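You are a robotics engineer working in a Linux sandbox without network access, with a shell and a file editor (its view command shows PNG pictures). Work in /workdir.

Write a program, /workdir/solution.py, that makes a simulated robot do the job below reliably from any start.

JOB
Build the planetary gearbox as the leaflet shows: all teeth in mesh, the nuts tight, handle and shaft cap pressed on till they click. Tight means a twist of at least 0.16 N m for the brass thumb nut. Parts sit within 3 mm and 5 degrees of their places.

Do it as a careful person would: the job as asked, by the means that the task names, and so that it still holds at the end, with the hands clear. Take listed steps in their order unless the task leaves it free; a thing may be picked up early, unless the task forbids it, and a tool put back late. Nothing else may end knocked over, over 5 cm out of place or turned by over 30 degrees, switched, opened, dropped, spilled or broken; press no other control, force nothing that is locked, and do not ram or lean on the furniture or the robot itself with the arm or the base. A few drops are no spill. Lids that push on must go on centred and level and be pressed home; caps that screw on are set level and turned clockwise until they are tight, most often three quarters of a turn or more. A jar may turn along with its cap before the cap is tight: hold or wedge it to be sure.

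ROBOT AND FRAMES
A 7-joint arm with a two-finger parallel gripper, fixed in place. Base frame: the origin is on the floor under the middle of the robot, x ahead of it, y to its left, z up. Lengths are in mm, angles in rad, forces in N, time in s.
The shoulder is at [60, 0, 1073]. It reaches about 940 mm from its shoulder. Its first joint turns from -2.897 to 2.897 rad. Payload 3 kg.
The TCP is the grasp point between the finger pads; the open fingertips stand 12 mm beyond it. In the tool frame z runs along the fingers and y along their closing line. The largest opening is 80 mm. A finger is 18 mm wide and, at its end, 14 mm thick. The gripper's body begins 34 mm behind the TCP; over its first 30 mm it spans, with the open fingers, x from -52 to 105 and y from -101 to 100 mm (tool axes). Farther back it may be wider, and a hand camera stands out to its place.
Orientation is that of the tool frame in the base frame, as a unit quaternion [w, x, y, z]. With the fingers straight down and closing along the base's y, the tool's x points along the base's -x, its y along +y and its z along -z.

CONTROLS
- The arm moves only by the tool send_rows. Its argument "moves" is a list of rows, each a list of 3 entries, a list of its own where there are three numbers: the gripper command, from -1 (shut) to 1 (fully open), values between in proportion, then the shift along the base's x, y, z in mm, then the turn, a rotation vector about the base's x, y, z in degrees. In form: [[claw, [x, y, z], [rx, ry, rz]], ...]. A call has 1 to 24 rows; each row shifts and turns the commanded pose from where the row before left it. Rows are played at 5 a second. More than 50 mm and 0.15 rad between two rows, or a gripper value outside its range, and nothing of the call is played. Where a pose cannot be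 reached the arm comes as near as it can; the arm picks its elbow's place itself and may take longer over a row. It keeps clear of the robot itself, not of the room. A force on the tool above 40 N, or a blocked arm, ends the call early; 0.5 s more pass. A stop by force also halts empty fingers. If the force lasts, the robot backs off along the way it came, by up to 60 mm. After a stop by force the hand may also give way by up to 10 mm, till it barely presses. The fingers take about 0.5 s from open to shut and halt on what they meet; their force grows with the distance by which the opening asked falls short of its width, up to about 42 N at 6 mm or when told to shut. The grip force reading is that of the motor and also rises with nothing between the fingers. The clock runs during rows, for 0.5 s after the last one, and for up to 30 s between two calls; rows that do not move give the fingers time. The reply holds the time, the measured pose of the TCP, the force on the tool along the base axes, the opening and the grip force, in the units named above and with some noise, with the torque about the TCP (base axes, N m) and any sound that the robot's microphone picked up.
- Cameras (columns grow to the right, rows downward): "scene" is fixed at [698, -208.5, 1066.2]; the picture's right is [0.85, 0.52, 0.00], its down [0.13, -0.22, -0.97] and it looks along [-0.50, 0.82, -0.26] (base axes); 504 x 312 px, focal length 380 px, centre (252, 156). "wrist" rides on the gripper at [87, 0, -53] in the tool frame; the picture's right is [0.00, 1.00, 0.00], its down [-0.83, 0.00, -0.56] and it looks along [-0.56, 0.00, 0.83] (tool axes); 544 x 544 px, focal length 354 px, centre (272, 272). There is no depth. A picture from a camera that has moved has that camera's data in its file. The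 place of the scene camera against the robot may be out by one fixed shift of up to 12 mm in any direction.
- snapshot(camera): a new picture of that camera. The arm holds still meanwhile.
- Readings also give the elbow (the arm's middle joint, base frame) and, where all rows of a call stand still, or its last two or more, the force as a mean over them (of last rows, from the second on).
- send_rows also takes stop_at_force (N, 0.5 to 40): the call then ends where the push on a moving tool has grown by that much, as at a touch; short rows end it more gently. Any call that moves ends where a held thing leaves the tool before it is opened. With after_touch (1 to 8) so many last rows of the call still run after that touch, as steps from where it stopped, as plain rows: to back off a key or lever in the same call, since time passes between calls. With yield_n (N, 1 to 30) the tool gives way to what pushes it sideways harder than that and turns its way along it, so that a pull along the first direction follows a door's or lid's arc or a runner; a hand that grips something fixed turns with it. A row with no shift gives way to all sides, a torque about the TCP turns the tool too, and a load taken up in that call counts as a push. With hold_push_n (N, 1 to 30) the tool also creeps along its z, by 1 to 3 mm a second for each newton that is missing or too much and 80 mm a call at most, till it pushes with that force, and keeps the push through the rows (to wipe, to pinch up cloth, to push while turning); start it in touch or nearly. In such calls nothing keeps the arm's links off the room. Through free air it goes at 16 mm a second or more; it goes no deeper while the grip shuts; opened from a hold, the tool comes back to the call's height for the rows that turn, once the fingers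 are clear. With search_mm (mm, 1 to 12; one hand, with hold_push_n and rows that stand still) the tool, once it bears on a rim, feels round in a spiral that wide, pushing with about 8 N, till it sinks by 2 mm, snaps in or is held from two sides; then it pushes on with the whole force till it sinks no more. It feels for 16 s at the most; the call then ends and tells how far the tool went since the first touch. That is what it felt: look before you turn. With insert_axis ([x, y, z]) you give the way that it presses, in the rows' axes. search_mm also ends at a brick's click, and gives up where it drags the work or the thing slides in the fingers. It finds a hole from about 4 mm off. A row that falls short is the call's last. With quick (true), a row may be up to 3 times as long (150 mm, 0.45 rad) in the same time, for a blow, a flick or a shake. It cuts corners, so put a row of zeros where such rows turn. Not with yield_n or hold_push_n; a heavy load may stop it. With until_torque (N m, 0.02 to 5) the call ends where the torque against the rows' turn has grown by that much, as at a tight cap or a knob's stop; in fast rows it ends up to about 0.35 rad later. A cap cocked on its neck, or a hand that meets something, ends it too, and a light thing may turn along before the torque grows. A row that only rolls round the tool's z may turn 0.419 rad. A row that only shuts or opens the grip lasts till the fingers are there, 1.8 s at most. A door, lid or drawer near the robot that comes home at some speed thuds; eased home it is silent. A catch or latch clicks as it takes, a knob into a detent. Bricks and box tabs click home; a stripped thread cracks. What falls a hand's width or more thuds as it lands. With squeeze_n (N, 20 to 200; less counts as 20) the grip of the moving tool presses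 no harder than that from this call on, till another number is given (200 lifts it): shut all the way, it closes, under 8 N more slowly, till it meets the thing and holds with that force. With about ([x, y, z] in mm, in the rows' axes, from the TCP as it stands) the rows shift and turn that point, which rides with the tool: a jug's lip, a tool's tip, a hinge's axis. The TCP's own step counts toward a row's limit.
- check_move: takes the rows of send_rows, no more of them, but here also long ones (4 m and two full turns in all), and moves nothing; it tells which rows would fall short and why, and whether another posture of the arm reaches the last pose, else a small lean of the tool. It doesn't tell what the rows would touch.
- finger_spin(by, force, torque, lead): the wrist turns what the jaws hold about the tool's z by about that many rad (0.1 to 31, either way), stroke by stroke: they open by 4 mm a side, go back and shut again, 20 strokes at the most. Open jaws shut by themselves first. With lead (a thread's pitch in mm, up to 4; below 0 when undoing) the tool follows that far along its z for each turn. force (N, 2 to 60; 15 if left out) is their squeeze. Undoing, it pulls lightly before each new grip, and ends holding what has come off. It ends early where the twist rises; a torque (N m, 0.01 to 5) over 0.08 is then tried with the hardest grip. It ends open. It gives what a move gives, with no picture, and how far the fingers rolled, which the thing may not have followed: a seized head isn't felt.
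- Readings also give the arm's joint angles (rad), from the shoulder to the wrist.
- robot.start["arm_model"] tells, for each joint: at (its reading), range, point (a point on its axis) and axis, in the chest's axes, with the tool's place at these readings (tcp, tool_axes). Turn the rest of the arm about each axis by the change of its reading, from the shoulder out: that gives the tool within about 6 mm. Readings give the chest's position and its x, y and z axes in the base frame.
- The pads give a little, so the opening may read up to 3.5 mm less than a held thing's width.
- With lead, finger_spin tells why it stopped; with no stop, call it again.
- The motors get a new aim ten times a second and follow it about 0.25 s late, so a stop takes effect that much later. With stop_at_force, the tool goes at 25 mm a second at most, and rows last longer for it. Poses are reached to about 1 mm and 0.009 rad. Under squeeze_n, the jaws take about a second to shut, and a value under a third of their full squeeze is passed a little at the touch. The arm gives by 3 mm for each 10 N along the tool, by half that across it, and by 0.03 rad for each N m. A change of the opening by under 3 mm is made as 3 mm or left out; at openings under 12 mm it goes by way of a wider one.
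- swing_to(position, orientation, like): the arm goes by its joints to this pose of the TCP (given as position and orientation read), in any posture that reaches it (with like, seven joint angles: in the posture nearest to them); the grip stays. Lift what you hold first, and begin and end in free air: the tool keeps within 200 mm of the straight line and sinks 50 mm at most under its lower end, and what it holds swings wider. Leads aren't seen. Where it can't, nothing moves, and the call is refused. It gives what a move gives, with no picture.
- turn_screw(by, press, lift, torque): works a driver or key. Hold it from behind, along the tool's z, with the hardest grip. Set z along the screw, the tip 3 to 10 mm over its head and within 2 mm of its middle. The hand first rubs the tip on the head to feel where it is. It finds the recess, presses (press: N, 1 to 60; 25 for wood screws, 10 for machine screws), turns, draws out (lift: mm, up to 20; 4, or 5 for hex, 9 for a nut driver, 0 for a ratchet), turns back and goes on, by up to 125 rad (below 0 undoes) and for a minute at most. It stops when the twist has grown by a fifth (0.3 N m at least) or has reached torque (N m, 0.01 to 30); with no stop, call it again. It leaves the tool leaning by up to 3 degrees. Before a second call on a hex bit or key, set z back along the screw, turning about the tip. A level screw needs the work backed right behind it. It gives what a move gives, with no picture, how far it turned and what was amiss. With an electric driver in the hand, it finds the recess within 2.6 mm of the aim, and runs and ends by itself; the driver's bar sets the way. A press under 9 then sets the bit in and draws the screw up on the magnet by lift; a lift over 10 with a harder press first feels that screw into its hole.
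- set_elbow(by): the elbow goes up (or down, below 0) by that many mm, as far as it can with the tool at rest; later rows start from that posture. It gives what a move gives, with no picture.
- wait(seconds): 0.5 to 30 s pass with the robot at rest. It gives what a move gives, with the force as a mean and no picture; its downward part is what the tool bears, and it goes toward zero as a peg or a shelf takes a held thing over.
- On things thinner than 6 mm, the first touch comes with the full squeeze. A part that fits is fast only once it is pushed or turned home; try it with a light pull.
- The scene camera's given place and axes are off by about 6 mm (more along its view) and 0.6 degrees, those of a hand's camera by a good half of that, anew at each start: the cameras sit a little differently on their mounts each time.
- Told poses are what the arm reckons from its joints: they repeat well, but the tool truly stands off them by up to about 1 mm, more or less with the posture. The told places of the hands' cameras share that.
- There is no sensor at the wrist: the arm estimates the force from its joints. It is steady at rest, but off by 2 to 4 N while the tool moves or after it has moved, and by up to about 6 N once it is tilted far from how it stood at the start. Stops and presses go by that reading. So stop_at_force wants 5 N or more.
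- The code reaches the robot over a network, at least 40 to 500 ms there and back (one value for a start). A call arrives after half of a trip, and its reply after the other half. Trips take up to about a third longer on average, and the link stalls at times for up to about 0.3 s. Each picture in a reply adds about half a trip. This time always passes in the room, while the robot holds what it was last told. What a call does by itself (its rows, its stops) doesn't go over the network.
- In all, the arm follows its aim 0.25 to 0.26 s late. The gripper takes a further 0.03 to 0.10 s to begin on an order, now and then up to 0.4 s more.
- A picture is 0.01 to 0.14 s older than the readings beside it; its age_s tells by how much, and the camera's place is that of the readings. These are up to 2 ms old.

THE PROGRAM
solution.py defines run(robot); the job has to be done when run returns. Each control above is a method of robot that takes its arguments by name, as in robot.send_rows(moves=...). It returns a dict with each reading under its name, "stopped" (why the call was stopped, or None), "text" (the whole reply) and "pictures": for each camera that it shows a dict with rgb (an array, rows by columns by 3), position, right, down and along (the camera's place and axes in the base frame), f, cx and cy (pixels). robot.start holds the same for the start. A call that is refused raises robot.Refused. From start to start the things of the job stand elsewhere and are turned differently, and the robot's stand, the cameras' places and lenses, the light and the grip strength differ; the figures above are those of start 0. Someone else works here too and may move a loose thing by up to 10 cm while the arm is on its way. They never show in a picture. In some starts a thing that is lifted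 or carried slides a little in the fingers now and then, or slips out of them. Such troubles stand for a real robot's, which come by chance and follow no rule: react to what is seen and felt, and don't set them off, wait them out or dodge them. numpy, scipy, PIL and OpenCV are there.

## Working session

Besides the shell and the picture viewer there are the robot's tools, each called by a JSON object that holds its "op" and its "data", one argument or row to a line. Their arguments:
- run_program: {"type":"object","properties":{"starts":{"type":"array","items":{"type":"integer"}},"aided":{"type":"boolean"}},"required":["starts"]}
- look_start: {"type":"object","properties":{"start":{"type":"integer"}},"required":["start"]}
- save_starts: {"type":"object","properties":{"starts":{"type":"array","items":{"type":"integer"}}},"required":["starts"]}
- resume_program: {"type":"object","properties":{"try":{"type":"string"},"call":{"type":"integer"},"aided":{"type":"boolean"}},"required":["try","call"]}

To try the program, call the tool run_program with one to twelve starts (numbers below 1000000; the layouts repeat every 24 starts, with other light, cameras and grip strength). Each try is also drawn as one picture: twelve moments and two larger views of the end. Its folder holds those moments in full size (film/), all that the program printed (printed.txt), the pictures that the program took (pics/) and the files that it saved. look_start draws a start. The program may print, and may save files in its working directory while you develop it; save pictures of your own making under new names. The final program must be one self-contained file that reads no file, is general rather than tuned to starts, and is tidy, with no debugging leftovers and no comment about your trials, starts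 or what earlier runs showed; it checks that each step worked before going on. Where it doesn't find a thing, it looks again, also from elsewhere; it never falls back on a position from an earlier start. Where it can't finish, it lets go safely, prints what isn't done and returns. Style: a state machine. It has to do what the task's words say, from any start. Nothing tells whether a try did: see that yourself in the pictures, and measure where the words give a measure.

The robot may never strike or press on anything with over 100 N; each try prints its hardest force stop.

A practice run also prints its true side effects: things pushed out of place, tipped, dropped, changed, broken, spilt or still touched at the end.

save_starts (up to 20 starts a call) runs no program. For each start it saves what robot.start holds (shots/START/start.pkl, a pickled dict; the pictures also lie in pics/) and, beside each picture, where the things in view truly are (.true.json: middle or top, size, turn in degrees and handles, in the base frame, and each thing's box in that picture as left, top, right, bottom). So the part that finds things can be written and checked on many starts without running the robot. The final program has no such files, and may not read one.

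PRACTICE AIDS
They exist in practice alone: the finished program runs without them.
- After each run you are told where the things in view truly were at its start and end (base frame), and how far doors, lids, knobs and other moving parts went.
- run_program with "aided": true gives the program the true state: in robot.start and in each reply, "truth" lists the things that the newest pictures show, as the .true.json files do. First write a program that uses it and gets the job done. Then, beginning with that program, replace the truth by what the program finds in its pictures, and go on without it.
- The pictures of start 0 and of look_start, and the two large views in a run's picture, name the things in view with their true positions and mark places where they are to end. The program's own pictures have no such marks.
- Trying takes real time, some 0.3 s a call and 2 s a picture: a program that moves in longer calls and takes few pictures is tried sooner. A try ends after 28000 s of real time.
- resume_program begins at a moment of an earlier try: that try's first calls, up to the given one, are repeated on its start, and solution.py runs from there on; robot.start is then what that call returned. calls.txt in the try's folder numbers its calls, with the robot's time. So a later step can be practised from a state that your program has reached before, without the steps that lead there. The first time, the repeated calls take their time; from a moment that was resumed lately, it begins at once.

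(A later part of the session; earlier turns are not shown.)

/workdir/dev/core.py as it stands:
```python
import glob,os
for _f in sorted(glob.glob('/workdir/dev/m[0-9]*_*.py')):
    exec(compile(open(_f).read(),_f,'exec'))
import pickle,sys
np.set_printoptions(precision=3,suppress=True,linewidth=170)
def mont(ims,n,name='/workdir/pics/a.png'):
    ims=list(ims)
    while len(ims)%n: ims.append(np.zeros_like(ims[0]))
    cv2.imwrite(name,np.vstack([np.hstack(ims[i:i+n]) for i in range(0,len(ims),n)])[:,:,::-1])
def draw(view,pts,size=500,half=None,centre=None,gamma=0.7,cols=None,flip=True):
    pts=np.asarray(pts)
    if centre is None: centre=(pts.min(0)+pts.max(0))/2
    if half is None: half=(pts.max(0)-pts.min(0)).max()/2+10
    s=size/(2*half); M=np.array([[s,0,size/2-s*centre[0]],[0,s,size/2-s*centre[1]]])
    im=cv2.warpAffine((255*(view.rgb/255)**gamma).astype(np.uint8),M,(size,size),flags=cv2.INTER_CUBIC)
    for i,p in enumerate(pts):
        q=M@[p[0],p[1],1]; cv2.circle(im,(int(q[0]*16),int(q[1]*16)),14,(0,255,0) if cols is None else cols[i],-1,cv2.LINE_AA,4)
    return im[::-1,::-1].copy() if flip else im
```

```bash
cd /workdir; cat dev/m7_job.py
```

```text
# ----------------------------------------------------------------------------------------------
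# The job, as a state machine: each state is a method that returns the next one.
# ----------------------------------------------------------------------------------------------

SURE, LIKELY = 0.5, 0.36
NUT_TWIST, PRESS_FORCE = 0.25, 29


class Dropped(Exception):
    """The part has left the fingers."""


class Stuck(Exception):
    """The job cannot go on."""


class Part:
    """A loose part, and the grasps that have failed on it."""

    def __init__(self, kind, pose):
        self.kind, self.pose = kind, pose
        self.failed, self.ends_known = [], kind.shape not in (CAP, HANDLE)

    @property
    def middle(self):
        return apply(self.pose, self.kind.shape.middle)


class Job:
    def __init__(self, robot):
        self.robot, self.arm = robot, Arm(robot)
        self.box = self.room = None
        self.loose = []
        self.part = self.grasp = self.width = None  # the part in work, the tool's pose on it and its width there
        self.held = None  # the part's pose in the tool frame while it is in the fingers
        self.last_held = self.last_seen = None
        self.seated_tool, self.drop = None, 0.0  # the tool's pose with the part seated, and how far the hand stays above it
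        self.fastened = False
        self.setbacks = self.misses = 0

    def run(self):
        state = self.find_foot
        state = getattr(self, "first", state)  # dev
        while state:
            checkpoint(self, state)  # dev
            note("=====", state.__name__, self.box and self.box.done < len(self.box.steps) and self.box.step.kind.name, self.arm.reply["clock"], "call", CALLS[0])  # dev
            try:
                state = state()
            except Dropped:
                note("DROPPED")  # dev
                self.held, self.last_seen = None, self.arm.pose[:3, 3]
                state = self.search
            except (Stuck, self.robot.Refused) as reason:
                print("Stopped:", reason)
                state = self.withdraw if state != self.withdraw else self.report

    # --- States: finding things ---------------------------------------------------------------

    def find_foot(self):
        """Finds the foot, from the scene picture or by looking round, and calibrates the hand camera on it."""
        arm = self.arm
        sight_fingers(arm.camera, [View(self.robot.start["pictures"]["wrist"], arm.camera, arm.gap)])
        scene = View(self.robot.start["pictures"]["scene"], Camera(), None)
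        places = [foot[:3, 3] for foot in self.feet_in(scene, arm.shoulder, 900, 30)[:2]]
        for place in places + [arm.around(640, bearing, TABLE) for bearing in (45, 0, 90, -45, 135, -90)]:
            self.go(self.over(place, 220, 0, -10, 70))
            view = arm.look()
            for foot in self.feet_in(view, place, 330, 9)[:2]:
                foot, _ = best_of(FOOT, [foot @ turn("z", a) for a in range(-60, 60, 3)], grid(4, 1), [view])
                foot, share = fit(FOOT, foot, [view], [4, 4, 2, 0.5, 0.5, 3])
                if share > SURE:
                    self.box = Gearbox(level(foot))
                    return self.survey
        raise Stuck("the foot was not found")

    def survey(self):
        """Looks at the foot from four sides and over the table on both sides of it."""
        arm, centre = self.arm, self.box.foot[:3, 3]
        close = []
        for roll, opening in ((150, 60), (70, 25), (-70, 45), (0, 80)):
            arm.opening = opening
            self.go(self.over(centre, 160, roll, 0, 10))
            close.append(arm.look())
        sight_fingers(arm.camera, close)
        self.box.foot = calibrate(arm.camera, close, self.box.foot)
        rim = apply(self.box.foot, [polar(r, a) for r in (98, 104) for a in range(0, 360, 6)])
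        arm.camera.white = np.median(np.vstack([v.read(v.project(rim[v.shows(rim)])) for v in close]), 0)
        views = self.sweep(((-110, -15, (-130, -260, -380)), (20, -5, (-320, -170, 0, 170, 320, 440)), (-110, -15, (370, 250, 130))))
        self.box.foot = calibrate(arm.camera, close + [v for v in views if v.shows(centre)], self.box.foot)
        note("FOOT", self.box.foot[:3, 3], yaw_of(self.box.foot), "mount", difference(arm.camera.mount, NOMINAL_MOUNT), arm.camera.white)  # dev
        self.room = Surroundings(close + views, self.box.foot)
        for kind in KINDS.values():
            self.detect(kind, views, centre, 560, [self.room.table + BOARD + min(0.6 * kind.shape.top, 16)])
        return self.choose

    def search(self):
        """Looks for a part that was dropped or moved: first where it was last seen, then all over the table."""
        self.setback("it cannot be found")
        arm, kind, centre = self.arm, self.box.step.kind, self.last_seen
        self.loose = [part for part in self.loose if part is not self.part]
        arm.opening = 80
        views = []
        for radius, stands in ((150, ((150, -50, 0, 30), (190, 40, -15, 40), (150, 0, -15, 110))),
                               (240, ((200, -80, 0, 0), (200, 80, 0, 0), (220, 0, -20, 160)))):
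            for height, roll, lean, back in stands if centre is not None else ():
                self.go(self.over(centre, height, roll, lean, back))
                views.append(arm.look())
            if views:
                self.locate_gearbox(views)
                if self.detect(kind, views, centre, radius, self.room.table + np.arange(8, 90, 12), True):
                    return self.choose
        for rows in (((-110, -15, (-380, -260, -130, 130, 250, 370)), (20, -5, (440, 320, 170, 0, -170, -320))),
                     ((-190, -15, (-480, -330, -180, 0, 180, 330, 480)), (-40, -5, (580, 500, -450, -540)))):
            views += self.sweep(rows)
            self.locate_gearbox(views)
            if self.detect(kind, views, self.box.foot[:3, 3], 660, self.room.table + np.array([8, 20, 40]), True):
                return self.choose
        raise Stuck(f"no {kind.name} was found")

    # --- States: taking a part ----------------------------------------------------------------

    def choose(self):
        """Picks the loose part for the next step, and a grasp that suits its seat too."""
        if self.box.done == len(self.box.steps):
            return self.inspect
        parts = [part for part in self.loose if part.kind is self.box.step.kind]
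        if not parts:
            self.part = self.last_seen = None
            return self.search
        for part in parts:
            if self.is_seated(part.pose):
                self.loose.remove(part)
                return self.finish(part.pose)
        plans = [(plan, part) for part in parts for plan in [self.plan(part)] if plan]
        if not plans:
            raise Stuck(f"the hand cannot get at the {parts[0].kind.name}")
        (_, self.grasp, self.width), self.part = min(plans, key=lambda item: item[0][0])
        return self.approach if self.part.ends_known else self.tell_ends

    def tell_ends(self):
        """Finds out at which end of the cap or the handle the hole is."""
        arm, part = self.arm, self.part
        shape, ends = part.kind.shape, {}
        arm.opening = 80
        for height, outward in ((shape.top, 1), (0, -1)):
            normal = outward * part.pose[:3, 2]
            stands = [self.aimed(part.middle, 135, yaw, lean) for yaw in range(0, 360, 15) for lean in (0, -15)]
            stands = [(unit(apply(tool, NOMINAL_MOUNT[:3, 3]) - part.middle) @ normal - abs(arm.posture(tool)[3]) / 2000, tool)
                      for tool in stands if self.reaches(tool) and overlap(tool, hand_boxes(80), self.obstacles(), 8) < -5]
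            facing, tool = max(stands, key=lambda stand: stand[0], default=(0, None))
            if facing > 0.35:
                self.go(tool)
                view = arm.look()
                if not self.resight(view):
                    return self.search
                if part.pose[:3, 2] @ normal * outward < 0.9:
                    self.setback("it keeps moving")
                    return self.choose
                ends[outward] = hollowness(view, part.pose, height)
        note("ENDS", ends)  # dev
        if ends.get(1, 0.2) > ends.get(-1, 0.2):
            part.pose = tidied(part.kind, part.pose @ shift(2 * shape.middle) @ turn("x", 180))
        part.ends_known = True
        return self.choose

    def approach(self):
        """Looks at the part from above, comes down round it, looks again and shuts the fingers."""
        arm, part = self.arm, self.part
        kind, before = part.kind, part.pose
        arm.opening = min(80, self.width + 34)
        self.go(shift(0, 0, 48) @ self.grasp)
        views = [arm.look()]
        if not self.resight(views[0]):
            return self.search
        change = difference(part.pose, before)
        if np.linalg.norm(change[:3]) > 7 or np.linalg.norm(swing(part.pose[:3, 2], before[:3, 2])) > 9:
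            self.setback("it keeps moving")
            return self.choose
        arm.opening = min(80, self.width + 13)
        arm.trim(shift(0, 0, 32) @ self.grasp_now(before))
        if arm.trim(shift(0, 0, 5) @ self.grasp_now(before), 4, stop_at_force=8):
            views.append(arm.look())
            tilt = 0.4 if tilt_of(part.pose) < 2 else 3
            part.pose, share = fit(kind.shape, part.pose, views, [2, 2, 2, tilt, tilt, 3 if kind.period or tilt > 1 else 0.01],
                                   self.neighbours(part))
            note("DOWN", difference(part.pose, before), share); mark(views[1], "down", [(kind.shape, part.pose)])  # dev
            if share < LIKELY - 0.06:
                self.last_seen = part.middle
                arm.rise(40)
                return self.search
            if arm.trim(self.grasp_now(before), 2.5, stop_at_force=8) or arm.pose[2, 3] - self.grasp_now(before)[2, 3] < 1.5:
                return self.take
        self.setback("the fingers meet something on their way to it")
        part.failed.append(self.grasp)
        arm.rise(40)
        return self.choose

    def take(self):
        """Shuts the fingers on the part and lifts it."""
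        arm, part = self.arm, self.part
        held = inverse(arm.pose) @ part.pose
        pinched = apply(inverse(part.pose) @ self.grasp, np.zeros(3))
        arm.grip(0)
        if not -5 < arm.gap - self.width < 3:
            part.failed.append(self.grasp)
            self.last_seen = part.middle
            arm.grip(self.width + 13)
            arm.rise(40)
            return self.search
        self.held = held if part.kind.period > 60 and abs(apply(held, pinched)[1]) > 3 else shift(0, -apply(held, pinched)[1], 0) @ held
        self.loose.remove(part)
        self.misses = 0
        arm.rise(14, 4)
        self.check_grip()
        return self.carry

    # --- States: putting it in its place ------------------------------------------------------

    def carry(self):
        """Takes the part to above its seat, high enough to clear the gearbox wherever that may stand."""
        arm, step = self.arm, self.box.step
        place = self.placing(self.held, self.width)
        if not place:
            return self.set_down
        tool = self.box.seat(step, place[1]) @ inverse(self.held)
        self.go(shift(0, 0, 94 - step.height) @ tool)
        return self.align

    def align(self):
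        """Measures the seat and the held part in one picture, and brings the part just over the seat."""
        arm, box, step = self.arm, self.box, self.box.step
        view = arm.look()
        if not box.measure([view], [(step.kind.shape, view.tool @ self.held)]):
            self.setback("the gearbox cannot be made out")
            self.refind_gearbox()
            return self.carry
        if not self.resight_held(view):
            self.setback("it does not sit well in the fingers")
            return self.set_down
        mark(view, "align", box.bodies() + [(step.kind.shape, view.tool @ self.held)])  # dev
        place = self.placing(self.held, self.width, arm.pose)
        if not place:
            return self.set_down
        _, twist, self.drop = place
        self.seated_tool = box.seat(step, twist) @ inverse(self.held)
        offset = difference(arm.pose, self.seated_tool)
        note("OFFSET", offset, "drop", self.drop)  # dev
        if np.linalg.norm(offset[:2]) > 8 or np.linalg.norm(offset[3:]) > 10:
            self.setback("its seat keeps moving")
            return self.carry
        if offset[2] > step.depth + 22:
            arm.trim(shift(0, 0, offset[2] - 3) @ self.seated_tool)
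            clear = arm.trim(shift(0, 0, step.depth + 7) @ self.seated_tool, 5, stop_at_force=10)
            self.check_grip()
            return self.align if clear else self.back_off
        for height in (4.5, 3, 2):
            arm.trim(shift(0, 0, step.depth + height) @ self.seated_tool)
            self.check_grip()
            if apart(arm.pose, self.seated_tool) < 0.45:
                break
        return self.lower

    def lower(self):
        """Lets the part down onto its shaft, pin or posts, as far as the hand can follow it."""
        arm, step = self.arm, self.box.step
        shape, goal = step.kind.shape, self.seated_tool
        if self.misses >= 2:
            self.descend(step.depth - 3, 1.5, 6)
            if self.left() > step.depth - 2.5:
                arm.call("send_rows", moves=[[-1, [0, 0, 0], [0, 0, 0]]] * 2, hold_push_n=8, search_mm=3, insert_axis=[0, 0, -1])
                self.check_grip()
                goal = self.seated_tool = shift(*difference(arm.pose, goal)[:2], 0) @ goal
        else:
            self.descend(max(step.depth - 6, self.drop), 1.5, 8)
        if self.left() > step.depth - 2.5:
            return self.back_off
        if shape is NUT:
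            return self.screw
        if shape in (CAP, HANDLE):
            return self.press
        centre = shift((goal @ self.held)[:3, 3])
        for twist in (0, 0, 4, -4, 8, -8, 12, -12) if step.ratio and step is not self.box.carrier else (0, 0):
            if twist:
                arm.rise(1.5)
            self.seated_tool = centre @ turn("z", twist) @ inverse(centre) @ goal
            if twist:
                arm.trim(shift(0, 0, self.left()) @ self.seated_tool)
            self.descend(self.drop or -1, 3, 12)
            if self.left() < self.drop + 2.2:
                return self.release
        return self.back_off

    def back_off(self):
        """Lifts a part that did not go down, to look at it again."""
        self.setback("it does not go onto its seat")
        self.misses += 1
        self.arm.rise(max(self.box.step.depth + 8 - self.left(), 5), 5)
        self.check_grip()
        return self.align if self.misses < 4 else self.set_down

    def screw(self):
        """Runs the nut down its stud until it is tight."""
        arm = self.arm
        self.held = None
        for _ in range(6):
            reply = arm.call("finger_spin", by=25, force=15, torque=NUT_TWIST, lead=1.0)
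< truncated lines 309-425 >
...d(self.arm.look())
        self.locate_gearbox(views)

    def detect(self, kind, views, centre, radius, heights, tumbled=False):
        """Adds to the loose parts those of a kind that the views show and that are not yet known."""
        wanted = kind.count - sum(item.kind is kind for item in self.loose + self.box.seated)
        known = self.box.bodies() + [(part.kind.shape, part.pose) for part in self.loose]
        taken = cloud([body for body in known if body[0] is not FOOT])
        found, tried = [], 0
        for point in propose(kind, views, centre, radius, heights):
            near = nearest_views(views, point)
            if (len(near) < 2 or self.room.covers(point) or not tumbled and apart(point, self.box.foot) < 95
                    or kind.period <= 60 and np.linalg.norm(taken - point, axis=1).min(initial=99) < 6):
                continue
            others = [body for body in known if apart(body[1], point) < body[0].radius + 110]
            pose, share = recognise(kind, near, point, others, tumbled)
            tried += 1
            if share > LIKELY and self.can_rest(kind, pose, taken):
                found.append((share, Part(kind, pose)))
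            note("  seen", kind.name, point, share, pose is not None and (pose[:3, 3], round(tilt_of(pose)), self.can_rest(kind, pose, taken)))  # dev
            if sum(share > 0.6 for share, _ in found) >= wanted or tried >= wanted + 6:
                break
        new = []
        for _, part in sorted(found, key=lambda item: -item[0]):
            if len(new) < wanted and all(np.linalg.norm(part.middle - other.middle) > 12 for other in new):
                new.append(part)
        self.loose += new
        note("DETECT", kind.name, [(p.pose[:3, 3], round(tilt_of(p.pose))) for p in new])  # dev
        return new

    def can_rest(self, kind, pose, taken):
        """Tells whether a pose is one that something supports, and no other part's place."""
        height, middle = lowest(kind.shape, pose) - self.room.table, apply(pose, kind.shape.middle)
        on_gearbox = apart(middle, self.box.foot) < 90 + kind.shape.radius
        inside = kind.shape.contains(apply(inverse(pose), taken)).sum()
        return -4 < height < (95 if on_gearbox else 30) and inside < 25

    def neighbours(self, part):
        bodies = self.box.bodies() + [(other.kind.shape, other.pose) for other in self.loose if other is not part]
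        return [body for body in bodies if apart(body[1], part.pose) < body[0].radius + 100]

    def resight(self, view):
        """Refines the pose of the part in work from near by. Tells whether it is still about there."""
        part, kind, others = self.part, self.part.kind, self.neighbours(self.part)
        self.last_seen = part.middle
        flat = tilt_of(part.pose) < 2.5
        pose, _ = best_of(kind.shape, [level(part.pose) if flat else part.pose], grid(5, 0.7), [view], others)
        tilt = 0.3 if flat else 4
        pose, share = fit(kind.shape, pose, [view], [2, 2, 1.5, tilt, tilt, 4 if kind.period or not flat else 0.01], others, 4)
        note("RESIGHT", difference(pose, part.pose), share, colour_score(kind, pose[None], [view])); mark(view, "hover", [(kind.shape, pose)])  # dev
        if share < LIKELY + 0.06:
            other, better = recognise(kind, [view], part.middle, others)
            if better > share + 0.08:
                pose, share, part.ends_known = other, better, kind.shape not in (CAP, HANDLE)
        part.pose = pose
        return share > LIKELY

    def resight_held(self, view):
        """Measures how the part sits in the fingers, which it may have slid in."""
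        kind, others = self.part.kind, self.box.bodies()
        spin = 2 if kind.period else 0.01
        expected = view.tool @ self.held
        pose, share = fit(kind.shape, expected, [view], [1, 0.5, 0.3, 1, 1, spin], others, 6, view.tool)
        change = difference(inverse(view.tool) @ pose, self.held)
        note("HELD", change, share)  # dev
        if share < LIKELY + 0.06 or np.linalg.norm(change[:3]) > 1.5 or np.linalg.norm(change[3:]) > 2.5:
            reach = 40 if kind.period <= 60 else 20
            turns = [view.tool @ shift(0, 0, 5) @ turn("y", a) @ shift(0, 0, -5) @ self.held for a in np.linspace(-reach, reach, 17)]
            shifts = np.array([(x, 0, z) for x in np.arange(-8, 8.1, 0.7) for z in np.arange(-8, 10.1, 0.7)]) @ view.tool[:3, :3].T
            slid, _ = best_of(kind.shape, turns, shifts, [view], others)
            slid, better = fit(kind.shape, slid, [view], [3, 0.7, 3, 2, 6, spin], others, 4, view.tool)
            note("SLID", difference(inverse(view.tool) @ slid, self.held), better)  # dev
            if better > share + 0.02:
                pose, share = slid, better
        if share > 0.25:
            self.held = inverse(view.tool) @ pose
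        return share > 0.25

    def is_seated(self, pose):
        step = self.box.step
        error = inverse(self.box.seat(step)) @ tidied(step.kind, pose)
        return np.linalg.norm(error[:2, 3]) < 2.2 and abs(error[2, 3]) < 2.2 and tilt_of(error) < 4.5

    # --- Planning -----------------------------------------------------------------------------

    def obstacles(self, but=None):
        bodies = self.box.bodies() + [(part.kind.shape, part.pose) for part in self.loose if part is not but]
        return np.vstack([cloud(bodies), self.room.points])

    def reaches(self, tool, spare=3):
        length, roll = self.arm.slack(tool)
        return length > spare and roll > 14

    def strain(self, tool):
        """A cost for poses that lean, or are near the end of the arm's reach or of the wrist's roll."""
        length, roll = self.arm.slack(tool)
        return (0.25 * tilt_of(tool @ FINGERS_DOWN) + 0.7 * max(0, 18 - length) + 0.2 * max(0, 40 - roll)
                + 0.02 * abs(self.arm.posture(tool)[3]))

    def plan(self, part):
        """The cheapest grasp on a part, as cost, pose of the tool and width."""
        points, own = self.obstacles(part), apply(part.pose, part.kind.shape.cloud)
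        points = points[np.abs(points[:, :2] - part.middle[:2]).max(1) < 300]
        options = [(self.strain(tool), tool, width) for tool, width in grasps(part.kind, part.pose)
                   if self.reaches(tool) and self.reaches(shift(0, 0, 60) @ tool)
                   and all(np.linalg.norm(difference(tool, failed) / [9, 9, 9, 25, 25, 25]) > 1 for failed in part.failed)]
        best, weighed = None, 0
        for cost, tool, width in sorted(options, key=lambda option: option[0]):
            if best and (cost > best[0] or weighed > 40):
                break
            boxes = hand_boxes(width + 13)
            margin = next((m for m in (9, 5, 2) if overlap(tool, boxes, points, m) < 0), None)
            if margin and underside(tool, BODY_BOXES) > self.room.table + BOARD and overlap(tool, BODY_BOXES, own, 2) < 0:
                held = inverse(tool) @ part.pose
                onward = self.placing(held, width) or self.resting(held, width, part.middle, part)
                weighed += part.kind.period > 0 or tilt_of(part.pose) > 25 or 8
                if onward and (not best or cost + 9 - margin + onward[0] < best[0]):
                    best = cost + 9 - margin + onward[0], tool, width
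        note("PLAN", part.kind.name, best and (round(best[0], 1), self.arm.posture(best[1])))  # dev
        return best

    def placing(self, held, width, near=None):
        """The cheapest way to seat a held part, as cost, twist and the height from which it has to slide down."""
        box, step = self.box, self.box.step
        points = np.vstack([cloud(box.bodies()), self.room.leaflet])
        boxes, options = hand_boxes(width + 6), []
        for twist, cost in box.twists():
            if near is not None and not step.kind.period:
                twist += wrap(yaw_of(inverse(box.seat(step)) @ near @ held), 15)
            tool = box.seat(step, twist) @ inverse(held)
            if tool[2, 2] < (-0.997 if step.kind.shape is NUT else -0.84) and self.reaches(tool, 0) and self.reaches(shift(0, 0, 70) @ tool, 0):
                if step.kind.shape is NUT:
                    cost += 0.1 * abs(self.arm.posture(tool)[3] - 75)
                if near is not None:
                    cost += 12 * (np.linalg.norm(difference(tool, near)[3:]) > 8)
                options.append((cost + self.strain(tool), twist, tool))
        best = None
        for cost, twist, tool in sorted(options, key=lambda option: option[0]):
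            if best and cost > best[0]:
                break
            drop = max(0.0, overlap(tool, boxes, points, 3))
            cost += drop + 0.2 * max(0.0, overlap(tool, boxes, points, 7) - drop)
            if drop < (step.depth - 9 if step.entry - step.height > 15 else 0.5) and (not best or cost < best[0]):
                best = cost, twist, drop
        return best

    def resting(self, held, width, near, part=None):
        """The cheapest way to put a held part down on a board, as cost and pose of the tool."""
        arm, room, kind = self.arm, self.room, (part or self.part).kind
        points = np.vstack([self.obstacles(part), room.boards + 2.5 * UP])
        tall = points[points[:, 2] > room.table + BOARD + 1]
        costs = (np.linalg.norm(room.spots[:, :2] - near[:2], axis=1) + 2 * np.abs(np.linalg.norm(room.spots[:, :2] - arm.shoulder[:2], axis=1) - 560)
                 - 4 * np.minimum(room.room, kind.shape.radius + 25))
        spots = []
        for spot in room.spots[np.argsort(costs)]:
            if all(apart(spot, other) > 50 for other in spots) and np.linalg.norm(tall[:, :2] - spot[:2], axis=1).min() > kind.shape.radius + 22:
                spots.append(spot)
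                if len(spots) == 3:
                    break
        options = []
        for spot, lean in itertools.product(spots, (0, 8, -8, 15, -15, 20, 24, -22, -30, -38, -45)):
            tilt = tilt_of(tidied(kind, hand(spot, 0, lean) @ held))
            for roll in range(-90, 181, 45):
                tool = hand(spot, arm.bearing(spot) + roll, lean)
                middle = apply(tool @ held, kind.shape.middle)
                tool = shift(*(spot - middle)[:2], spot[2] - lowest(kind.shape, tool @ held)) @ tool
                options.append((tilt + 0.3 * self.strain(tool), tool))
        best = None
        for cost, tool in sorted(options, key=lambda option: option[0]):
            if best and cost > best[0]:
                break
            if self.reaches(tool) and self.reaches(shift(0, 0, 60) @ tool):
                drop = max(0.0, overlap(tool, hand_boxes(width + 13), points, 3), room.table + BOARD + 1 - underside(tool, hand_boxes(20)))
                if drop < 8 and (not best or cost + 2 * drop < best[0]):
                    best = cost + 2 * drop, shift(0, 0, drop) @ tool
        return best and (best[0] + 80, best[1])

    def grasp_now(self, before):
        """The planned grasp, carried along from the part's earlier pose to its present one."""
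        return self.part.pose @ inverse(before) @ self.grasp

    def over(self, point, height, roll, lean, back):
        """A pose for looking at a point, at a height over the table and short of the point."""
        arm = self.arm
        bearing = arm.bearing(point)
        return arm.within_reach(hand(arm.around(max(arm.range(point) - back, 380), bearing, TABLE + height), bearing + roll, lean))

    @staticmethod
    def aimed(point, distance, yaw, lean):
        """The pose of the tool whose camera looks straight at a point."""
        return hand(point, yaw, lean) @ shift(-apply(NOMINAL_MOUNT, [0, 0, distance]))

    # --- Moving -------------------------------------------------------------------------------

    def go(self, goal):
        """Travels to a pose, as low as the hand and what it holds stay well clear of everything."""
        arm = self.arm
        for _ in range(3):
            route = arm.route(arm.aim, goal)
            rises = np.array([self.headroom(tool) for tool in route])
            heights = ndimage.maximum_filter1d(np.array([tool[2, 3] for tool in route]) + rises, 3)
            corners = [arm.within_reach(shift(0, 0, max(0, height - tool[2, 3])) @ tool, 0) for tool, height in zip(route, heights)]
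            if apart(arm.aim, goal) < 3 and len(route) == 2:
                corners = []
            arrived = arm.follow(corners + [goal])
            self.check_grip()
            if arrived:
                return
            arm.rise(30, 10)
        raise Stuck("the arm does not get where it should")

    def headroom(self, tool):
        """How far a pose on the way has to be raised."""
        if not self.room:
            return 0.0
        boxes = hand_boxes(max(self.arm.gap, self.arm.opening))
        if self.held is not None:
            boxes = np.vstack([boxes, box_round(self.part.kind.shape, self.held)])
        floor = self.room.table + BOARD + 8 + max([24] + [part.kind.shape.top for part in self.loose])
        if apart(tool, self.box.foot) < 105 + (self.part.kind.shape.radius * 2 if self.held is not None else 45):
            floor = self.room.table + 94
        return max(0.0, floor - underside(tool, boxes), overlap(tool, boxes, self.obstacles(), 12) + 6)

    def sweep(self, rows):
        """Takes pictures along arcs round the shoulder, each given by range, lean and lengths from the foot."""
        arm, centre, views = self.arm, self.box.foot[:3, 3], []
        for beyond, lean, lengths in rows:
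            distance = np.clip(arm.range(centre) + beyond, 380, 770)
            for length in lengths:
                bearing = arm.bearing(centre) + np.degrees(length / distance)
                self.go(arm.within_reach(hand(arm.around(distance, bearing, TABLE + 220), bearing, lean)))
                views.append(arm.look())
        return views

    def left(self):
        """How far the tool still is above the pose in which the part is seated."""
        return self.arm.pose[2, 3] - self.seated_tool[2, 3]

    def descend(self, height, stride, force):
        if self.left() > height + 0.3:
            self.arm.trim(shift(0, 0, height) @ self.seated_tool, stride, stop_at_force=force)
            self.check_grip()

    def put_down(self, tool):
        arm = self.arm
        self.go(shift(0, 0, 12) @ tool)
        arm.trim(shift(0, 0, -1) @ tool, 2, stop_at_force=6)
        self.held = None
        arm.grip(self.width + 13)
        arm.rise(45, 10)

    def check_grip(self):
        if self.held is not None:
            self.last_held = self.held
            if self.arm.gap < min(self.width - 7, 10) or "left the tool" in (self.arm.reply["stopped"] or ""):
                raise Dropped

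    def setback(self, reason):
        self.setbacks += 1
        note("SETBACK", reason)  # dev
        if self.setbacks > 14:
            raise Stuck(f"{self.box.step.kind.name}: {reason}")


def run(robot):
    Job(robot).run()
```

```bash
cd /workdir; sed -n 300,430p dev/m7_job.py; cat dev/x5.py dev/x6.py; cat dev/build.py dev/devhead.py
```

```text
        self.check_grip()
        return self.align if self.misses < 4 else self.set_down

    def screw(self):
        """Runs the nut down its stud until it is tight."""
        arm = self.arm
        self.held = None
        for _ in range(6):
            reply = arm.call("finger_spin", by=25, force=15, torque=NUT_TWIST, lead=1.0)
            if reply["stopped"] or self.left() < -3:
                break
        arm.opening = arm.gap
        self.fastened = "torque" in (reply["stopped"] or "") and self.left() < 2.5
        return self.retreat

    def press(self):
        """Pushes the cap or the handle home."""
        arm = self.arm
        arm.call("send_rows", moves=[[-1, [0, 0, 0], [0, 0, 0]]] * 15, hold_push_n=PRESS_FORCE)
        note("PRESSED", self.left(), arm.reply)  # dev
        self.fastened = "click" in arm.reply["text"]
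        return self.release

    def release(self):
        self.held = None
        self.arm.grip(self.width + 6)
        return self.retreat

    def retreat(self):
        self.arm.rise(max(35, 92 - self.box.step.height - self.left()), 10)
        self.arm.grip(80)
        return self.check

    def check(self):
        """Makes sure by sight that the part sits in its place."""
        arm, box, step = self.arm, self.box, self.box.step
        shape, views = step.kind.shape, [arm.look()]
        twist = yaw_of(inverse(box.seat(step)) @ self.seated_tool @ self.last_held)
        while True:
            box.measure(views, [(shape, box.seat(step, twist))])
            turns = [box.seat(step, twist + a) for a in (range(-12, 13, 3) if step.kind.period else [0])]
            pose, _ = best_of(shape, turns, np.outer(np.arange(-2, step.depth), UP), views, box.bodies())
            pose, share = fit(shape, pose, views, [0.4, 0.4, 1, 1.5, 1.5, 3 if step.kind.period else 0.01], box.bodies(), 3)
            note("CHECK", difference(pose, box.seat(step, twist)), share); mark(views[-1], "check", box.bodies() + [(shape, pose)])  # dev
            if share > LIKELY and self.is_seated(pose):
                return self.finish(pose)
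            if len(views) == 2:
                self.last_seen = pose[:3, 3]
                return self.search
            self.go(self.over(pose[:3, 3], 140, 50 if arm.posture(arm.pose)[3] < 0 else -50, 0, 0))
            views.append(arm.look())

    def finish(self, pose):
        self.box.add(pose)
        self.part, self.setbacks = None, 0
        return self.choose

    def set_down(self):
        """Puts the held part on a free spot of a board, as upright as the hand can get it, to take it anew."""
        arm, part = self.arm, self.part
        self.setback("it cannot be held in a way that fits")
        rest = self.resting(self.held, self.width, arm.pose[:3, 3])
        if not rest:
            raise Stuck(f"there is no place to put the {part.kind.name} down")
        self.put_down(rest[1])
        pose = rest[1] @ self.last_held
        self.last_seen = apply(pose, part.kind.shape.middle)
        if tilt_of(tidied(part.kind, pose)) > 30:
            return self.search
        part.pose = level(tidied(part.kind, pose))
        part.pose[2, 3], part.failed = self.room.table + BOARD, []
        self.loose.append(part)
        return self.choose

    # --- States: the end ----------------------------------------------------------------------

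    def inspect(self):
        return self.withdraw

    def withdraw(self):
        """Puts down what is still in the fingers and takes the hand away."""
        arm = self.arm
        try:
            if self.held is not None:
                arm.rise(max(0, self.room.table + 95 - lowest(self.part.kind.shape, arm.pose @ self.held)), 5)
                rest = self.resting(self.held, self.width, arm.pose[:3, 3])
                if rest:
                    self.put_down(rest[1])
        except Dropped:
            self.held = None
        arm.rise(max(0, TABLE + 170 - arm.pose[2, 3]), 10)
        return self.report

    def report(self):
        left = self.box.steps[self.box.done:] if self.box else Gearbox(None).steps
        print("Not fitted: " + ", ".join(step.kind.name for step in left) if left else "The gearbox is built.")

    # --- Seeing -------------------------------------------------------------------------------

    def feet_in(self, view, centre, radius, spread):
        """Rough poses of the foot that a view suggests, the likeliest first."""
        points = [p for p in propose(BASE, [view], centre, radius, [TABLE + 8]) if 300 < self.arm.range(p) < 880 and view.shows(p)]
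        found = [best_of(FOOT, [shift(*p[:2], TABLE) @ turn("z", a) for a in range(0, 120, 10)], grid(spread, spread / 9), [view])
                 for p in points[:10]]
        return [pose for pose, _ in sorted(found, key=lambda item: -item[1])]

    def locate_gearbox(self, views):
        """Follows the gearbox in those views that show it, also if it was pushed aside."""
        box = self.box
        views = nearest_views(views, box.foot[:3, 3], 2)
        if not views or box.measure(views):
            return
        for foot in self.feet_in(views[0], box.foot[:3, 3], 200, 9)[:2]:
            foot[2, 3] = self.room.table
            turns = [shift(foot[:3, 3] - box.foot[:3, 3]) @ box.foot @ turn("z", a) for a in range(-60, 60, 2)]
            foot, _ = best_of(FOOT, turns, grid(4, 1), views, [(s, shift(foot[:3, 3] - box.foot[:3, 3]) @ p) for s, p in box.bodies()[1:]])
            before, box.foot = box.foot, foot
            if box.measure(views):
                return
            box.foot = before

    def refind_gearbox(self):
        views = []
        for roll in (-40, 40):
            self.go(self.over(self.box.foot[:3, 3], 200, roll, -10, 40))
            views.append(self.arm.look())
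        self.locate_gearbox(views)

    def detect(self, kind, views, centre, radius, heights, tumbled=False):
        """Adds to the loose parts those of a kind that the views show and that are not yet known."""
        wanted = kind.count - sum(item.kind is kind for item in self.loose + self.box.seated)
def setup(robot):
    global arm,foot,car,held,R0,b,st
    robot.start['arm_model']={'point':[[60,0,0]]}; robot.start.setdefault('chest position',[0,0,1073])
    arm=Arm(robot); arm.opening=0
    n,mount,bodies=_pickle.load(open('/workdir/runs/008_start3/m038_align.pkl','rb'))
    arm.camera.mount=mount; foot,_,car,b=[p for _,p in bodies]
    held=inverse(_pickle.load(open('/workdir/runs/008_start3/v038.pkl','rb'))['tool'])@b
    R0=turn('z',bearing_of(b[:3,3]-foot[:3,3]))[:3,:3]; st={}
def measure(tag,free=False):
    global held
    v=arm.look(); B=v.tool@held
    cs=[moved(car,np.r_[R0@[-.04*a,0,.13*a],R0@[0,a,0]]) for a in range(-2,15)]
    oth=[(FOOT,foot)]+([] if free else [(BEARING,B)])
    c,_=best_of(CARRIER,cs,grid(1,.5),[v],oth)
    c,s=fit(CARRIER,c,[v],[1,1,1,2,2,3],oth,4)
    k=np.argmin([apart(apply(c,polar(36,a,24)),b) for a in THIRDS]); pin=c@shift(polar(36,THIRDS[k],24))
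    if free: B,_=best_of(BEARING,[pin],np.outer(np.arange(-19,0,.5),pin[:3,2]),[v],[(FOOT,foot),(CARRIER,c)])
    B,s2=fit(BEARING,B,[v],[1,1,2,3,3,.01],[(FOOT,foot),(CARRIER,c)],5)
    if not free: held=inverse(v.tool)@B
    note('M',tag,'carrier',(R0.T@difference(c,car)[:3]).round(1),(R0.T@difference(c,car)[3:]).round(1),round(s,2),'b-pin',(R0.T@c[:3,:3]@c[:3,:3].T@car[:3,:3]@(inverse(pin)@B)[:3,3]).round(2),'tilt',(R0.T@swing(UP,B[:3,2])).round(1),round(s2,2),'F',(R0.T@arm.force).round(1),'defl',(R0.T@difference(arm.pose,arm.aim)[:3]).round(1))
    mark(v,'x',[(FOOT,foot),(CARRIER,c),(BEARING,B)])
    return pin,B
def settle(goal,tol=.22,hs=(3,1.5)):
    for k in range(14):
        arm.trim(shift(goal[:3,2]*-hs[k%2])@goal)
        d=difference(arm.pose,goal)[:3]
        if np.linalg.norm(d-goal[:3,2]*(d@goal[:3,2]))<tol: break
def run(robot):
    setup(robot)
    pin,B=measure('start')
    goal=moved(shift(pin[:3,3]-B[:3,3])@B,np.r_[0,0,0,swing(B[:3,2],UP)])@inverse(held)
    c=shift(pin[:3,3]); goal=c@turn('z',-12)@inverse(c)@goal
    arm.line(shift(0,0,4)@goal)
    settle(goal,.35); pin,B=measure('hover')
    arm.line(shift(0,0,goal[2,3]-2.2-arm.pose[2,3])@arm.aim,1.5); measure('low')
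    for f in (10,18,24,30,30):
        r=arm.call('send_rows',moves=[[-1,[0,0,0],[0,0,0]]]*10,hold_push_n=f); measure((f,round(arm.pose[2,3]-goal[2,3],1)))
    arm.grip(26); measure('open',True)
    arm.rise(30,5); measure('up',True)
"""build.py [extra.py ...] -> /workdir/solution.py (dev build);  build.py final -> clean build"""
import glob,sys,re
final=sys.argv[1:]==['final']
src=''.join(open(f).read() for f in sorted(glob.glob('/workdir/dev/m[0-9]*_*.py')))
if final:
    src=''.join(l for l in src.splitlines(True) if not l.rstrip().endswith('# dev'))
    src=re.sub(r'return keep\((.*)\)\n',r'return \1\n',src)
elif sys.argv[1:2]==['resume']:
    src+='\n'+open('/workdir/dev/devhead.py').read()+f'''
def run(robot):
    job,first=restore(_Counted(robot),{sys.argv[2]!r},{int(sys.argv[3])}); job.first=first
    experiment(job)
def experiment(job): job.run()
'''+''.join('\n'+open(f).read() for f in sys.argv[4:])
else:
    src+='\n'+open('/workdir/dev/devhead.py').read()+''.join('\n'+open(f).read() for f in sys.argv[1:])
compile(src,'solution.py','exec')
open('/workdir/solution.py','w').write(src); print(len(src.splitlines()),'lines')
import pickle as _pickle
_LOG=[None]; VIEWS=[]
np.set_printoptions(precision=2,suppress=True,linewidth=200)
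def note(*a):
    if _LOG[0] is None: _LOG[0]=open('log.txt','a')
    print(*a,file=_LOG[0],flush=True)
def brief(r):
    skip=('clock','position','orientation','force','ft_torque','finger_gap','gripper_force','joint angles','elbow','chest','joints allow')
    extra=[l for l in r['text'].split('\n') if not l.startswith(skip) and l.strip()]
    return 't%.1f p%s F%s T%s gap%.1f q7 %.2f %s'%(r['clock'],r['position'],r['force'],r['ft_torque'],r['finger_gap'],r['joint angles'][6],' | '.join(extra)[:600])
def keep(view):
    view.number=len(VIEWS); VIEWS.append(0)
    _pickle.dump(dict(rgb=view.rgb.astype(np.uint8),tool=view.tool,gap=view.gap,f=view.focal,centre=view.centre,mount=view.camera.mount),open('v%03d.pkl'%view.number,'wb'))
    note('VIEW',view.number)
    return view
def mark(view,tag,bodies):
    _pickle.dump((view.number,view.camera.mount,[([k for k,v in globals().items() if v is s and k.isupper()][0],p) for s,p in bodies]),open('m%03d_%s.pkl'%(view.number,tag),'wb'))
CALLS=[0]
class _Counted:
    def __init__(s,robot): s._r=robot; s.start=robot.start; s.Refused=robot.Refused
    def __getattr__(s,name):
        f=getattr(s._r,name)
        def g(**k):
            r=f(**k); CALLS[0]+=1; return r
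        return g
def _named():
    d={'S'+k:v for k,v in globals().items() if isinstance(v,Shape) and k.isupper()}; d.update({'K'+k:v for k,v in KINDS.items()}); return d
def checkpoint(job,state):
    ids={id(v):k for k,v in _named().items()}; ids[id(job.robot)]='robot'
    if job.room is not None and not getattr(job.room,'_saved',0):
        _pickle.dump(job.room.__dict__,open('room.pkl','wb')); job.room._saved=1
    if job.room is not None: ids[id(job.room)]='room'
    classes={id(v):'C'+k for k,v in globals().items() if isinstance(v,type)}
    class P(_pickle.Pickler):
        def persistent_id(s,o): return ids.get(id(o)) or (classes.get(id(o)) if isinstance(o,type) and o.__module__==Job.__module__ else None)
    reply=job.arm.reply; job.arm.reply={k:v for k,v in reply.items() if k not in('pictures','truth')}
    try: P(open('c%04d_%s.pkl'%(CALLS[0],state.__name__),'wb')).dump(({k:v for k,v in job.__dict__.items() if not callable(v) or k=='robot'},state.__name__,len(VIEWS)))
    except Exception as e: note('no checkpoint',e)
    job.arm.reply=reply
def restore(robot,run,call,state=None):
    import glob
    names=_named(); names['robot']=robot
    room=Surroundings.__new__(Surroundings); room.__dict__=_pickle.load(open(f'/workdir/runs/{run}/room.pkl','rb')); room._saved=0; names['room']=room
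    class U(_pickle.Unpickler):
        def persistent_load(s,k): return globals()[k[1:]] if k[0]=='C' else names[k]
    import os
    f=sorted(glob.glob(f'/workdir/runs/{run}/c{call:04d}_{state or "*"}.pkl'),key=os.path.getmtime)[0]
    d,name,views=U(open(f,'rb')).load()
    job=Job.__new__(Job)
    try: Job.__init__(job,type('R',(),{'start':dict(d['arm'].reply,arm_model={'point':[[60,0,0]]})})())
    except Exception as e: pass
    job.__dict__.update(d); CALLS[0]=call; VIEWS[:]=[0]*views
    return job,getattr(job,name)
def run(robot):
    Job(_Counted(robot)).run()
```

```bash
cd /workdir; cat dev/m3_parts.py; cat dev/rv.py; ls runs; ls start0/pics
```

```text
# ----------------------------------------------------------------------------------------------
# The parts, each in its own frame: z from its underside, x along its first arm, lug or tooth.
# ----------------------------------------------------------------------------------------------

THIRDS = (0, 120, 240)
POST_RADIUS, PIN_RADIUS, CRANK_RADIUS = 74.0, 36.0, 40.0
TEETH = toothed(12, [(13.1, 1.6), (17, 1.8), (20.85, 0.5)])


def rod(diameter, bottom, top, centre=(0, 0)):
    return circle(diameter, centre), bottom, top


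def rods(diameter, bottom, top, radius):
    return [rod(diameter, bottom, top, polar(radius, angle)) for angle in THIRDS]


def spokes(length, bottom, top):
    return [(rotated(box(0, length, -7.9, 7.9), angle), bottom, top) for angle in THIRDS]


def hexagon(across, bottom, top):
    return rotated(circle(across / np.cos(np.pi / 6), corners=6), 30), bottom, top


FOOT = Shape([rod(175.6, 1.5, 12), rod(7.63, 12, 85.9), *rods(15.6, 12, 25.8, POST_RADIUS),
              *rods(7.63, 25.8, 60.4, POST_RADIUS), *rods(5.9, 60.4, 72.3, POST_RADIUS)], spacing=1.5)
COLLAR = Shape([rod(21.8, 0.2, 7.8)], [rod(8.7, 0.2, 7.8)], spacing=0.7)
CARRIER = Shape([rod(25.6, 0.2, 5.8), *spokes(43.8, 0.2, 5.8), *rods(7.65, 5.8, 23.3, PIN_RADIUS)], [rod(8.3, 0.2, 5.8)])
BEARING = Shape([rod(21.8, 0.1, 6.9)], [rod(8.5, 0.1, 6.9)], spacing=0.7,
                marks=[(circle(d), z, facing) for d in (11.2, 18.4) for z, facing in ((0.1, -1), (6.9, 1))])
RING = Shape([rod(131.6, 0.15, 13.85), *rods(21.6, 0.15, 13.85, POST_RADIUS)],
             [(toothed(36, [(51.8, 3.9), (57, 2.0)], 5), 0.15, 13.85), *rods(9.8, 0.15, 13.85, POST_RADIUS)])
PLANET = Shape([(TEETH, 0.3, 11.8), rod(28.3, 0.3, 12.9), rod(19.55, 12.9, 23.3)],
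               [rod(22.4, 0.3, 7), rod(9.8, 7, 23.3)], spacing=0.8)
SUN = Shape([(TEETH, 0.2, 12.4), rod(28.3, 0.2, 13.4), rod(20, 13.4, 37.2), hexagon(15, 37.2, 49.3)],
            [rod(8.4, 0.2, 49.3)], spacing=0.8)
SLEEVE = Shape([rod(15.85, 0.1, 13.9)], [rod(8.35, 0.1, 13.9)], spacing=0.7)
BRIDGE = Shape([rod(37.5, 0.25, 7.75), *spokes(POST_RADIUS, 0.25, 7.75), *rods(21.7, 0.25, 7.75, POST_RADIUS)],
               [rod(22.5, 0.25, 7.75), *rods(9.8, 0.25, 7.75, POST_RADIUS)])
NUT = Shape([rod(14, 0.1, 2.8), rod(23.2, 2.8, 12.8)], [rod(6.6, 0.1, 12.8)], spacing=0.7)
CRANK = Shape([rod(26.9, 0.1, 10), (box(-34.7, 48.75, -7.9, 7.9), 0.1, 10), rod(28.2, 0.1, 14.5, (-34.7, 0)),
               rod(6.9, 10, 23.2, (CRANK_RADIUS, 0))], [hexagon(15.7, 0.1, 10)])
CAP = Shape([rod(17.65, 0.1, 12.3)], [rod(8, 0.1, 10)], spacing=0.7)
HANDLE = Shape([rod(17.5, 0.1, 21.8), rod(14.5, 21.8, 23.7)], [rod(7.5, 0.1, 14)], spacing=0.7)

FINGER = Shape([(box(-9.3, 9.3, -0.3, 14.5), -6.5, 12.3)]
               + [(box(-10.5, 10.5, 7.5 + 2.2 * k, 16 + 2 * k), -9.5 - 3 * k, -6.5 - 3 * k) for k in range(12)], spacing=2)
FINGER_LINES = (((9.1, 1.5, 9.75), (9.1, 11.5, 9.75)), ((-9.1, 1.5, -5.15), (-9.1, 6.5, -5.15)),
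                ((9.1, 9.38, 8.25), (9.1, 9.49, -3.65)), ((9.1, 14.15, 8.25), (9.1, 14.28, -3.65)))


def finger_places(gap):
    return [turn("z", side) @ shift(0, gap / 2, 0) for side in (0, 180)]


def finger_edges(gap):
    """Points on the fingers' edges that the hand camera sees, and their directions (tool frame)."""
    point = np.vstack([np.linspace(a, b, 16) for a, b in FINGER_LINES]) + [0, gap / 2, 0]
    tangent = np.vstack([np.tile(unit(np.subtract(b, a)), (16, 1)) for a, b in FINGER_LINES])
    return np.vstack([point, point * [1, -1, 1]]), np.vstack([tangent, tangent * [1, -1, 1]])


def ramp(value, low, high):
    return np.clip((value - low) / (high - low), 0, 1)


def tinted(hue, strength, width=13.0):
    """A paint: how well a picture's hue, saturation and brightness agree with a colour."""
    return lambda h, s, b: np.exp(-0.5 * (wrap(h - hue) / width) ** 4) * ramp(s, 0.45 * strength, strength)


def grey(dark, dim, bright, glaring):
    return lambda h, s, b: ramp(s, 0.26, 0.12) * ramp(b, dark, dim) * ramp(b, glaring, bright)


def brass(h, s, b):
    """Polished brass is yellow, or white where it mirrors a lamp."""
    return np.maximum(tinted(-80, 0.7, 17)(h, s - 0.45 * ramp(s, 0.7, 0.4) * s, b), ramp(b, 0.9, 1.0))


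def round_grips(height, width):
    return [((0, 0, height), yaw, width) for yaw in range(0, 360, 15)]


def arm_grips(height, radii):
    return [(polar(r, a, height), a + side, 16) for r in radii for a in THIRDS for side in (0, 180)]


class Kind:
    """A sort of part: how it looks, after what turn it looks the same, and where it can be held."""

    def __init__(self, name, shape, paint, period=0, grips=(), count=1, reversible=False, painted=None):
        self.name, self.shape, self.paint, self.period = name, shape, paint, period
        self.grips, self.count, self.reversible = grips, count, reversible
        chance = np.random.default_rng(0)
        skin = chance.permutation(np.nonzero(painted(shape.skin) if painted else np.ones(len(shape.skin)))[0])
        self.skin, self.outward = shape.skin[skin[:130]], shape.outward[skin[:130]]
        rim = chance.permutation(np.nonzero(shape.sharp & (shape.prism >= 0))[0])[:110]
        self.rim, self.first, self.second = shape.point[rim], shape.first[rim], shape.second[rim]
        self.template = self._template()

    def _template(self):
        """The part from above, averaged over all turns and less its mean, on a 2 mm grid."""
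        line = np.arange(-int(self.shape.radius / 2) - 4, int(self.shape.radius / 2) + 5) * 2.0
        radius = np.hypot(*np.meshgrid(line, line))
        rings = np.arange(0, line[-1] + 1)
        points = np.array([[polar(r, a, self.shape.bottom + 3) for a in range(0, 360, 3)] for r in rings])
        cover = np.interp(radius, rings, self.shape.contains(points).mean(1))
        inside = (radius <= line[-1]) & (radius >= line[-1] - 20 if self.shape is FOOT else True)
        template = (cover - cover[inside].mean()) * inside
        return (template / np.sum(template * cover)).astype(np.float32)


KINDS = {kind.name: kind for kind in (
    Kind("carrier", CARRIER, tinted(-83, 0.85), 120, arm_grips(1, (29,)), painted=lambda p: p[:, 2] < 6),
    Kind("crank", CRANK, tinted(-5, 0.6), 360, [((0, 0, 1.5), yaw, 27) for yaw in (0, 180)]),
    Kind("bridge", BRIDGE, tinted(130, 0.4, 16), 120, arm_grips(0.5, (31, 50)), reversible=True),
    Kind("ring", RING, grey(-1.6, -0.6, 0.45, 0.9), 120, reversible=True, grips=[
        (polar(58.6, a + b, 2), a + b + side, 14.5) for a in THIRDS for b in range(25, 100, 10) for side in (90, -90)]),
    Kind("planet", PLANET, tinted(-45, 0.65), 30, round_grips(14.5, 20), 3),
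    Kind("sun", SUN, tinted(180, 0.45, 16), 60, round_grips(26, 20)),
    Kind("collar", COLLAR, tinted(60, 0.4, 18), 0, round_grips(1.5, 22), reversible=True),
    Kind("cap", CAP, tinted(-146, 0.55), 0, round_grips(3, 18)),
    Kind("nut", NUT, brass, 0, round_grips(3.5, 24), 3),
    Kind("bearing", BEARING, tinted(-8, 0.45, 16), 0, round_grips(1, 22), 3, True,
         lambda p: np.abs(np.hypot(p[:, 0], p[:, 1]) - 7.4) < 1.4),
    Kind("sleeve", SLEEVE, grey(-0.9, 0.45, 2, 3), 0, round_grips(3, 16), 3, True),
    Kind("handle", HANDLE, grey(-9, -8, -0.9, -0.4), 0, round_grips(9, 18)))}
BASE = Kind("foot", FOOT, lambda h, s, b: ramp(b, 0.8, -2.2), 120)
CLOTH = tinted(180, 0.3, 25)


def wood(h, s, b):
    return tinted(-60, 0.26, 16)(h, s, b) * ramp(s, 0.6, 0.48)
"""rv.py RUN tag... : montage of marks (e.g. 017_hover) or plain views (17)"""
exec(open('/workdir/dev/core.py').read())
def load(run,n,cam=None):
    d=pickle.load(open(f'/workdir/runs/{run}/v{n:03d}.pkl','rb'))
    if cam is None: cam=Camera(); cam.mount=d['mount']
    E=d['tool']@NOMINAL_MOUNT
    v=View(dict(rgb=d['rgb'],f=d['f'],cx=d['centre'][0]+.5,cy=d['centre'][1]+.5,position=E[:3,3],right=E[:3,0],down=E[:3,1],along=E[:3,2]),cam,d['gap']); v.number=n
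    return v
def marks(run,n):
    return [(f.split('_')[-1][:-4],)+pickle.load(open(f,'rb')) for f in sorted(glob.glob(f'/workdir/runs/{run}/m{n:03d}_*.pkl'))]
def panel(run,n,size=440,half=None,dots=True):
    v=load(run,n); ms=marks(run,n); pts=[];cols=[];centre=np.array([272,272.]);h=272
    if ms:
        _,_,mount,bodies=ms[-1]; v.camera.mount=mount; bodies=[(globals()[k],p) for k,p in bodies]
        for i,(S,P) in enumerate(bodies):
            if not dots: break
            o=Outline.of(v,S,P,bodies[:i]+bodies[i+1:],reach=3,most=260 if S.radius<30 else 500)
            if len(o.start): m,t=o.match(0*o.start[:,0],.8); pts+=list(o.start); cols+=[(0,255,0) if a>.25 else (255,0,255) for a in t]
        S,P=bodies[-1]; centre=v.project(apply(P,S.middle)); h=half or np.clip(S.radius*7+40,110,272)
        if h>=272: centre=np.array([272,272.])
    im=draw(v,np.array(pts+[[-99,-99]]),size,half=h,centre=centre,cols=cols+[(0,0,0)])
    cv2.putText(im,f'{n} '+(ms[-1][0] if ms else ''),(4,16),0,.55,(255,255,255),2); return im
if __name__=='__main__':
    run=sys.argv[1]; a=sys.argv[2:]; dots='-n' not in a; half=272 if '-w' in a else None
    ns=[int(x) for x in a if x[0]!='-']
    k=3 if len(ns) in(1,2,3,5,6,9) else 4
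    mont([panel(run,n,440 if k==3 else 330,half,dots) for n in ns],min(k,len(ns)))
002_start0
003_start0
004_start0
004_start1
004_start10
004_start11
004_start2
004_start3
004_start4
004_start5
004_start6
004_start7
004_start8
004_start9
005_start0
006_start0
007_start0
007_start1
007_start10
007_start11
007_start2
007_start3
007_start4
007_start5
007_start6
007_start7
007_start8
007_start9
008_start3
008_start5
009_start5
010_start3
011_start3
012_start3
013_start3
014_start3
015_start3
016_start3
017_start3
018_start3
000_scene.json
000_scene.png
000_wrist.json
000_wrist.png
```

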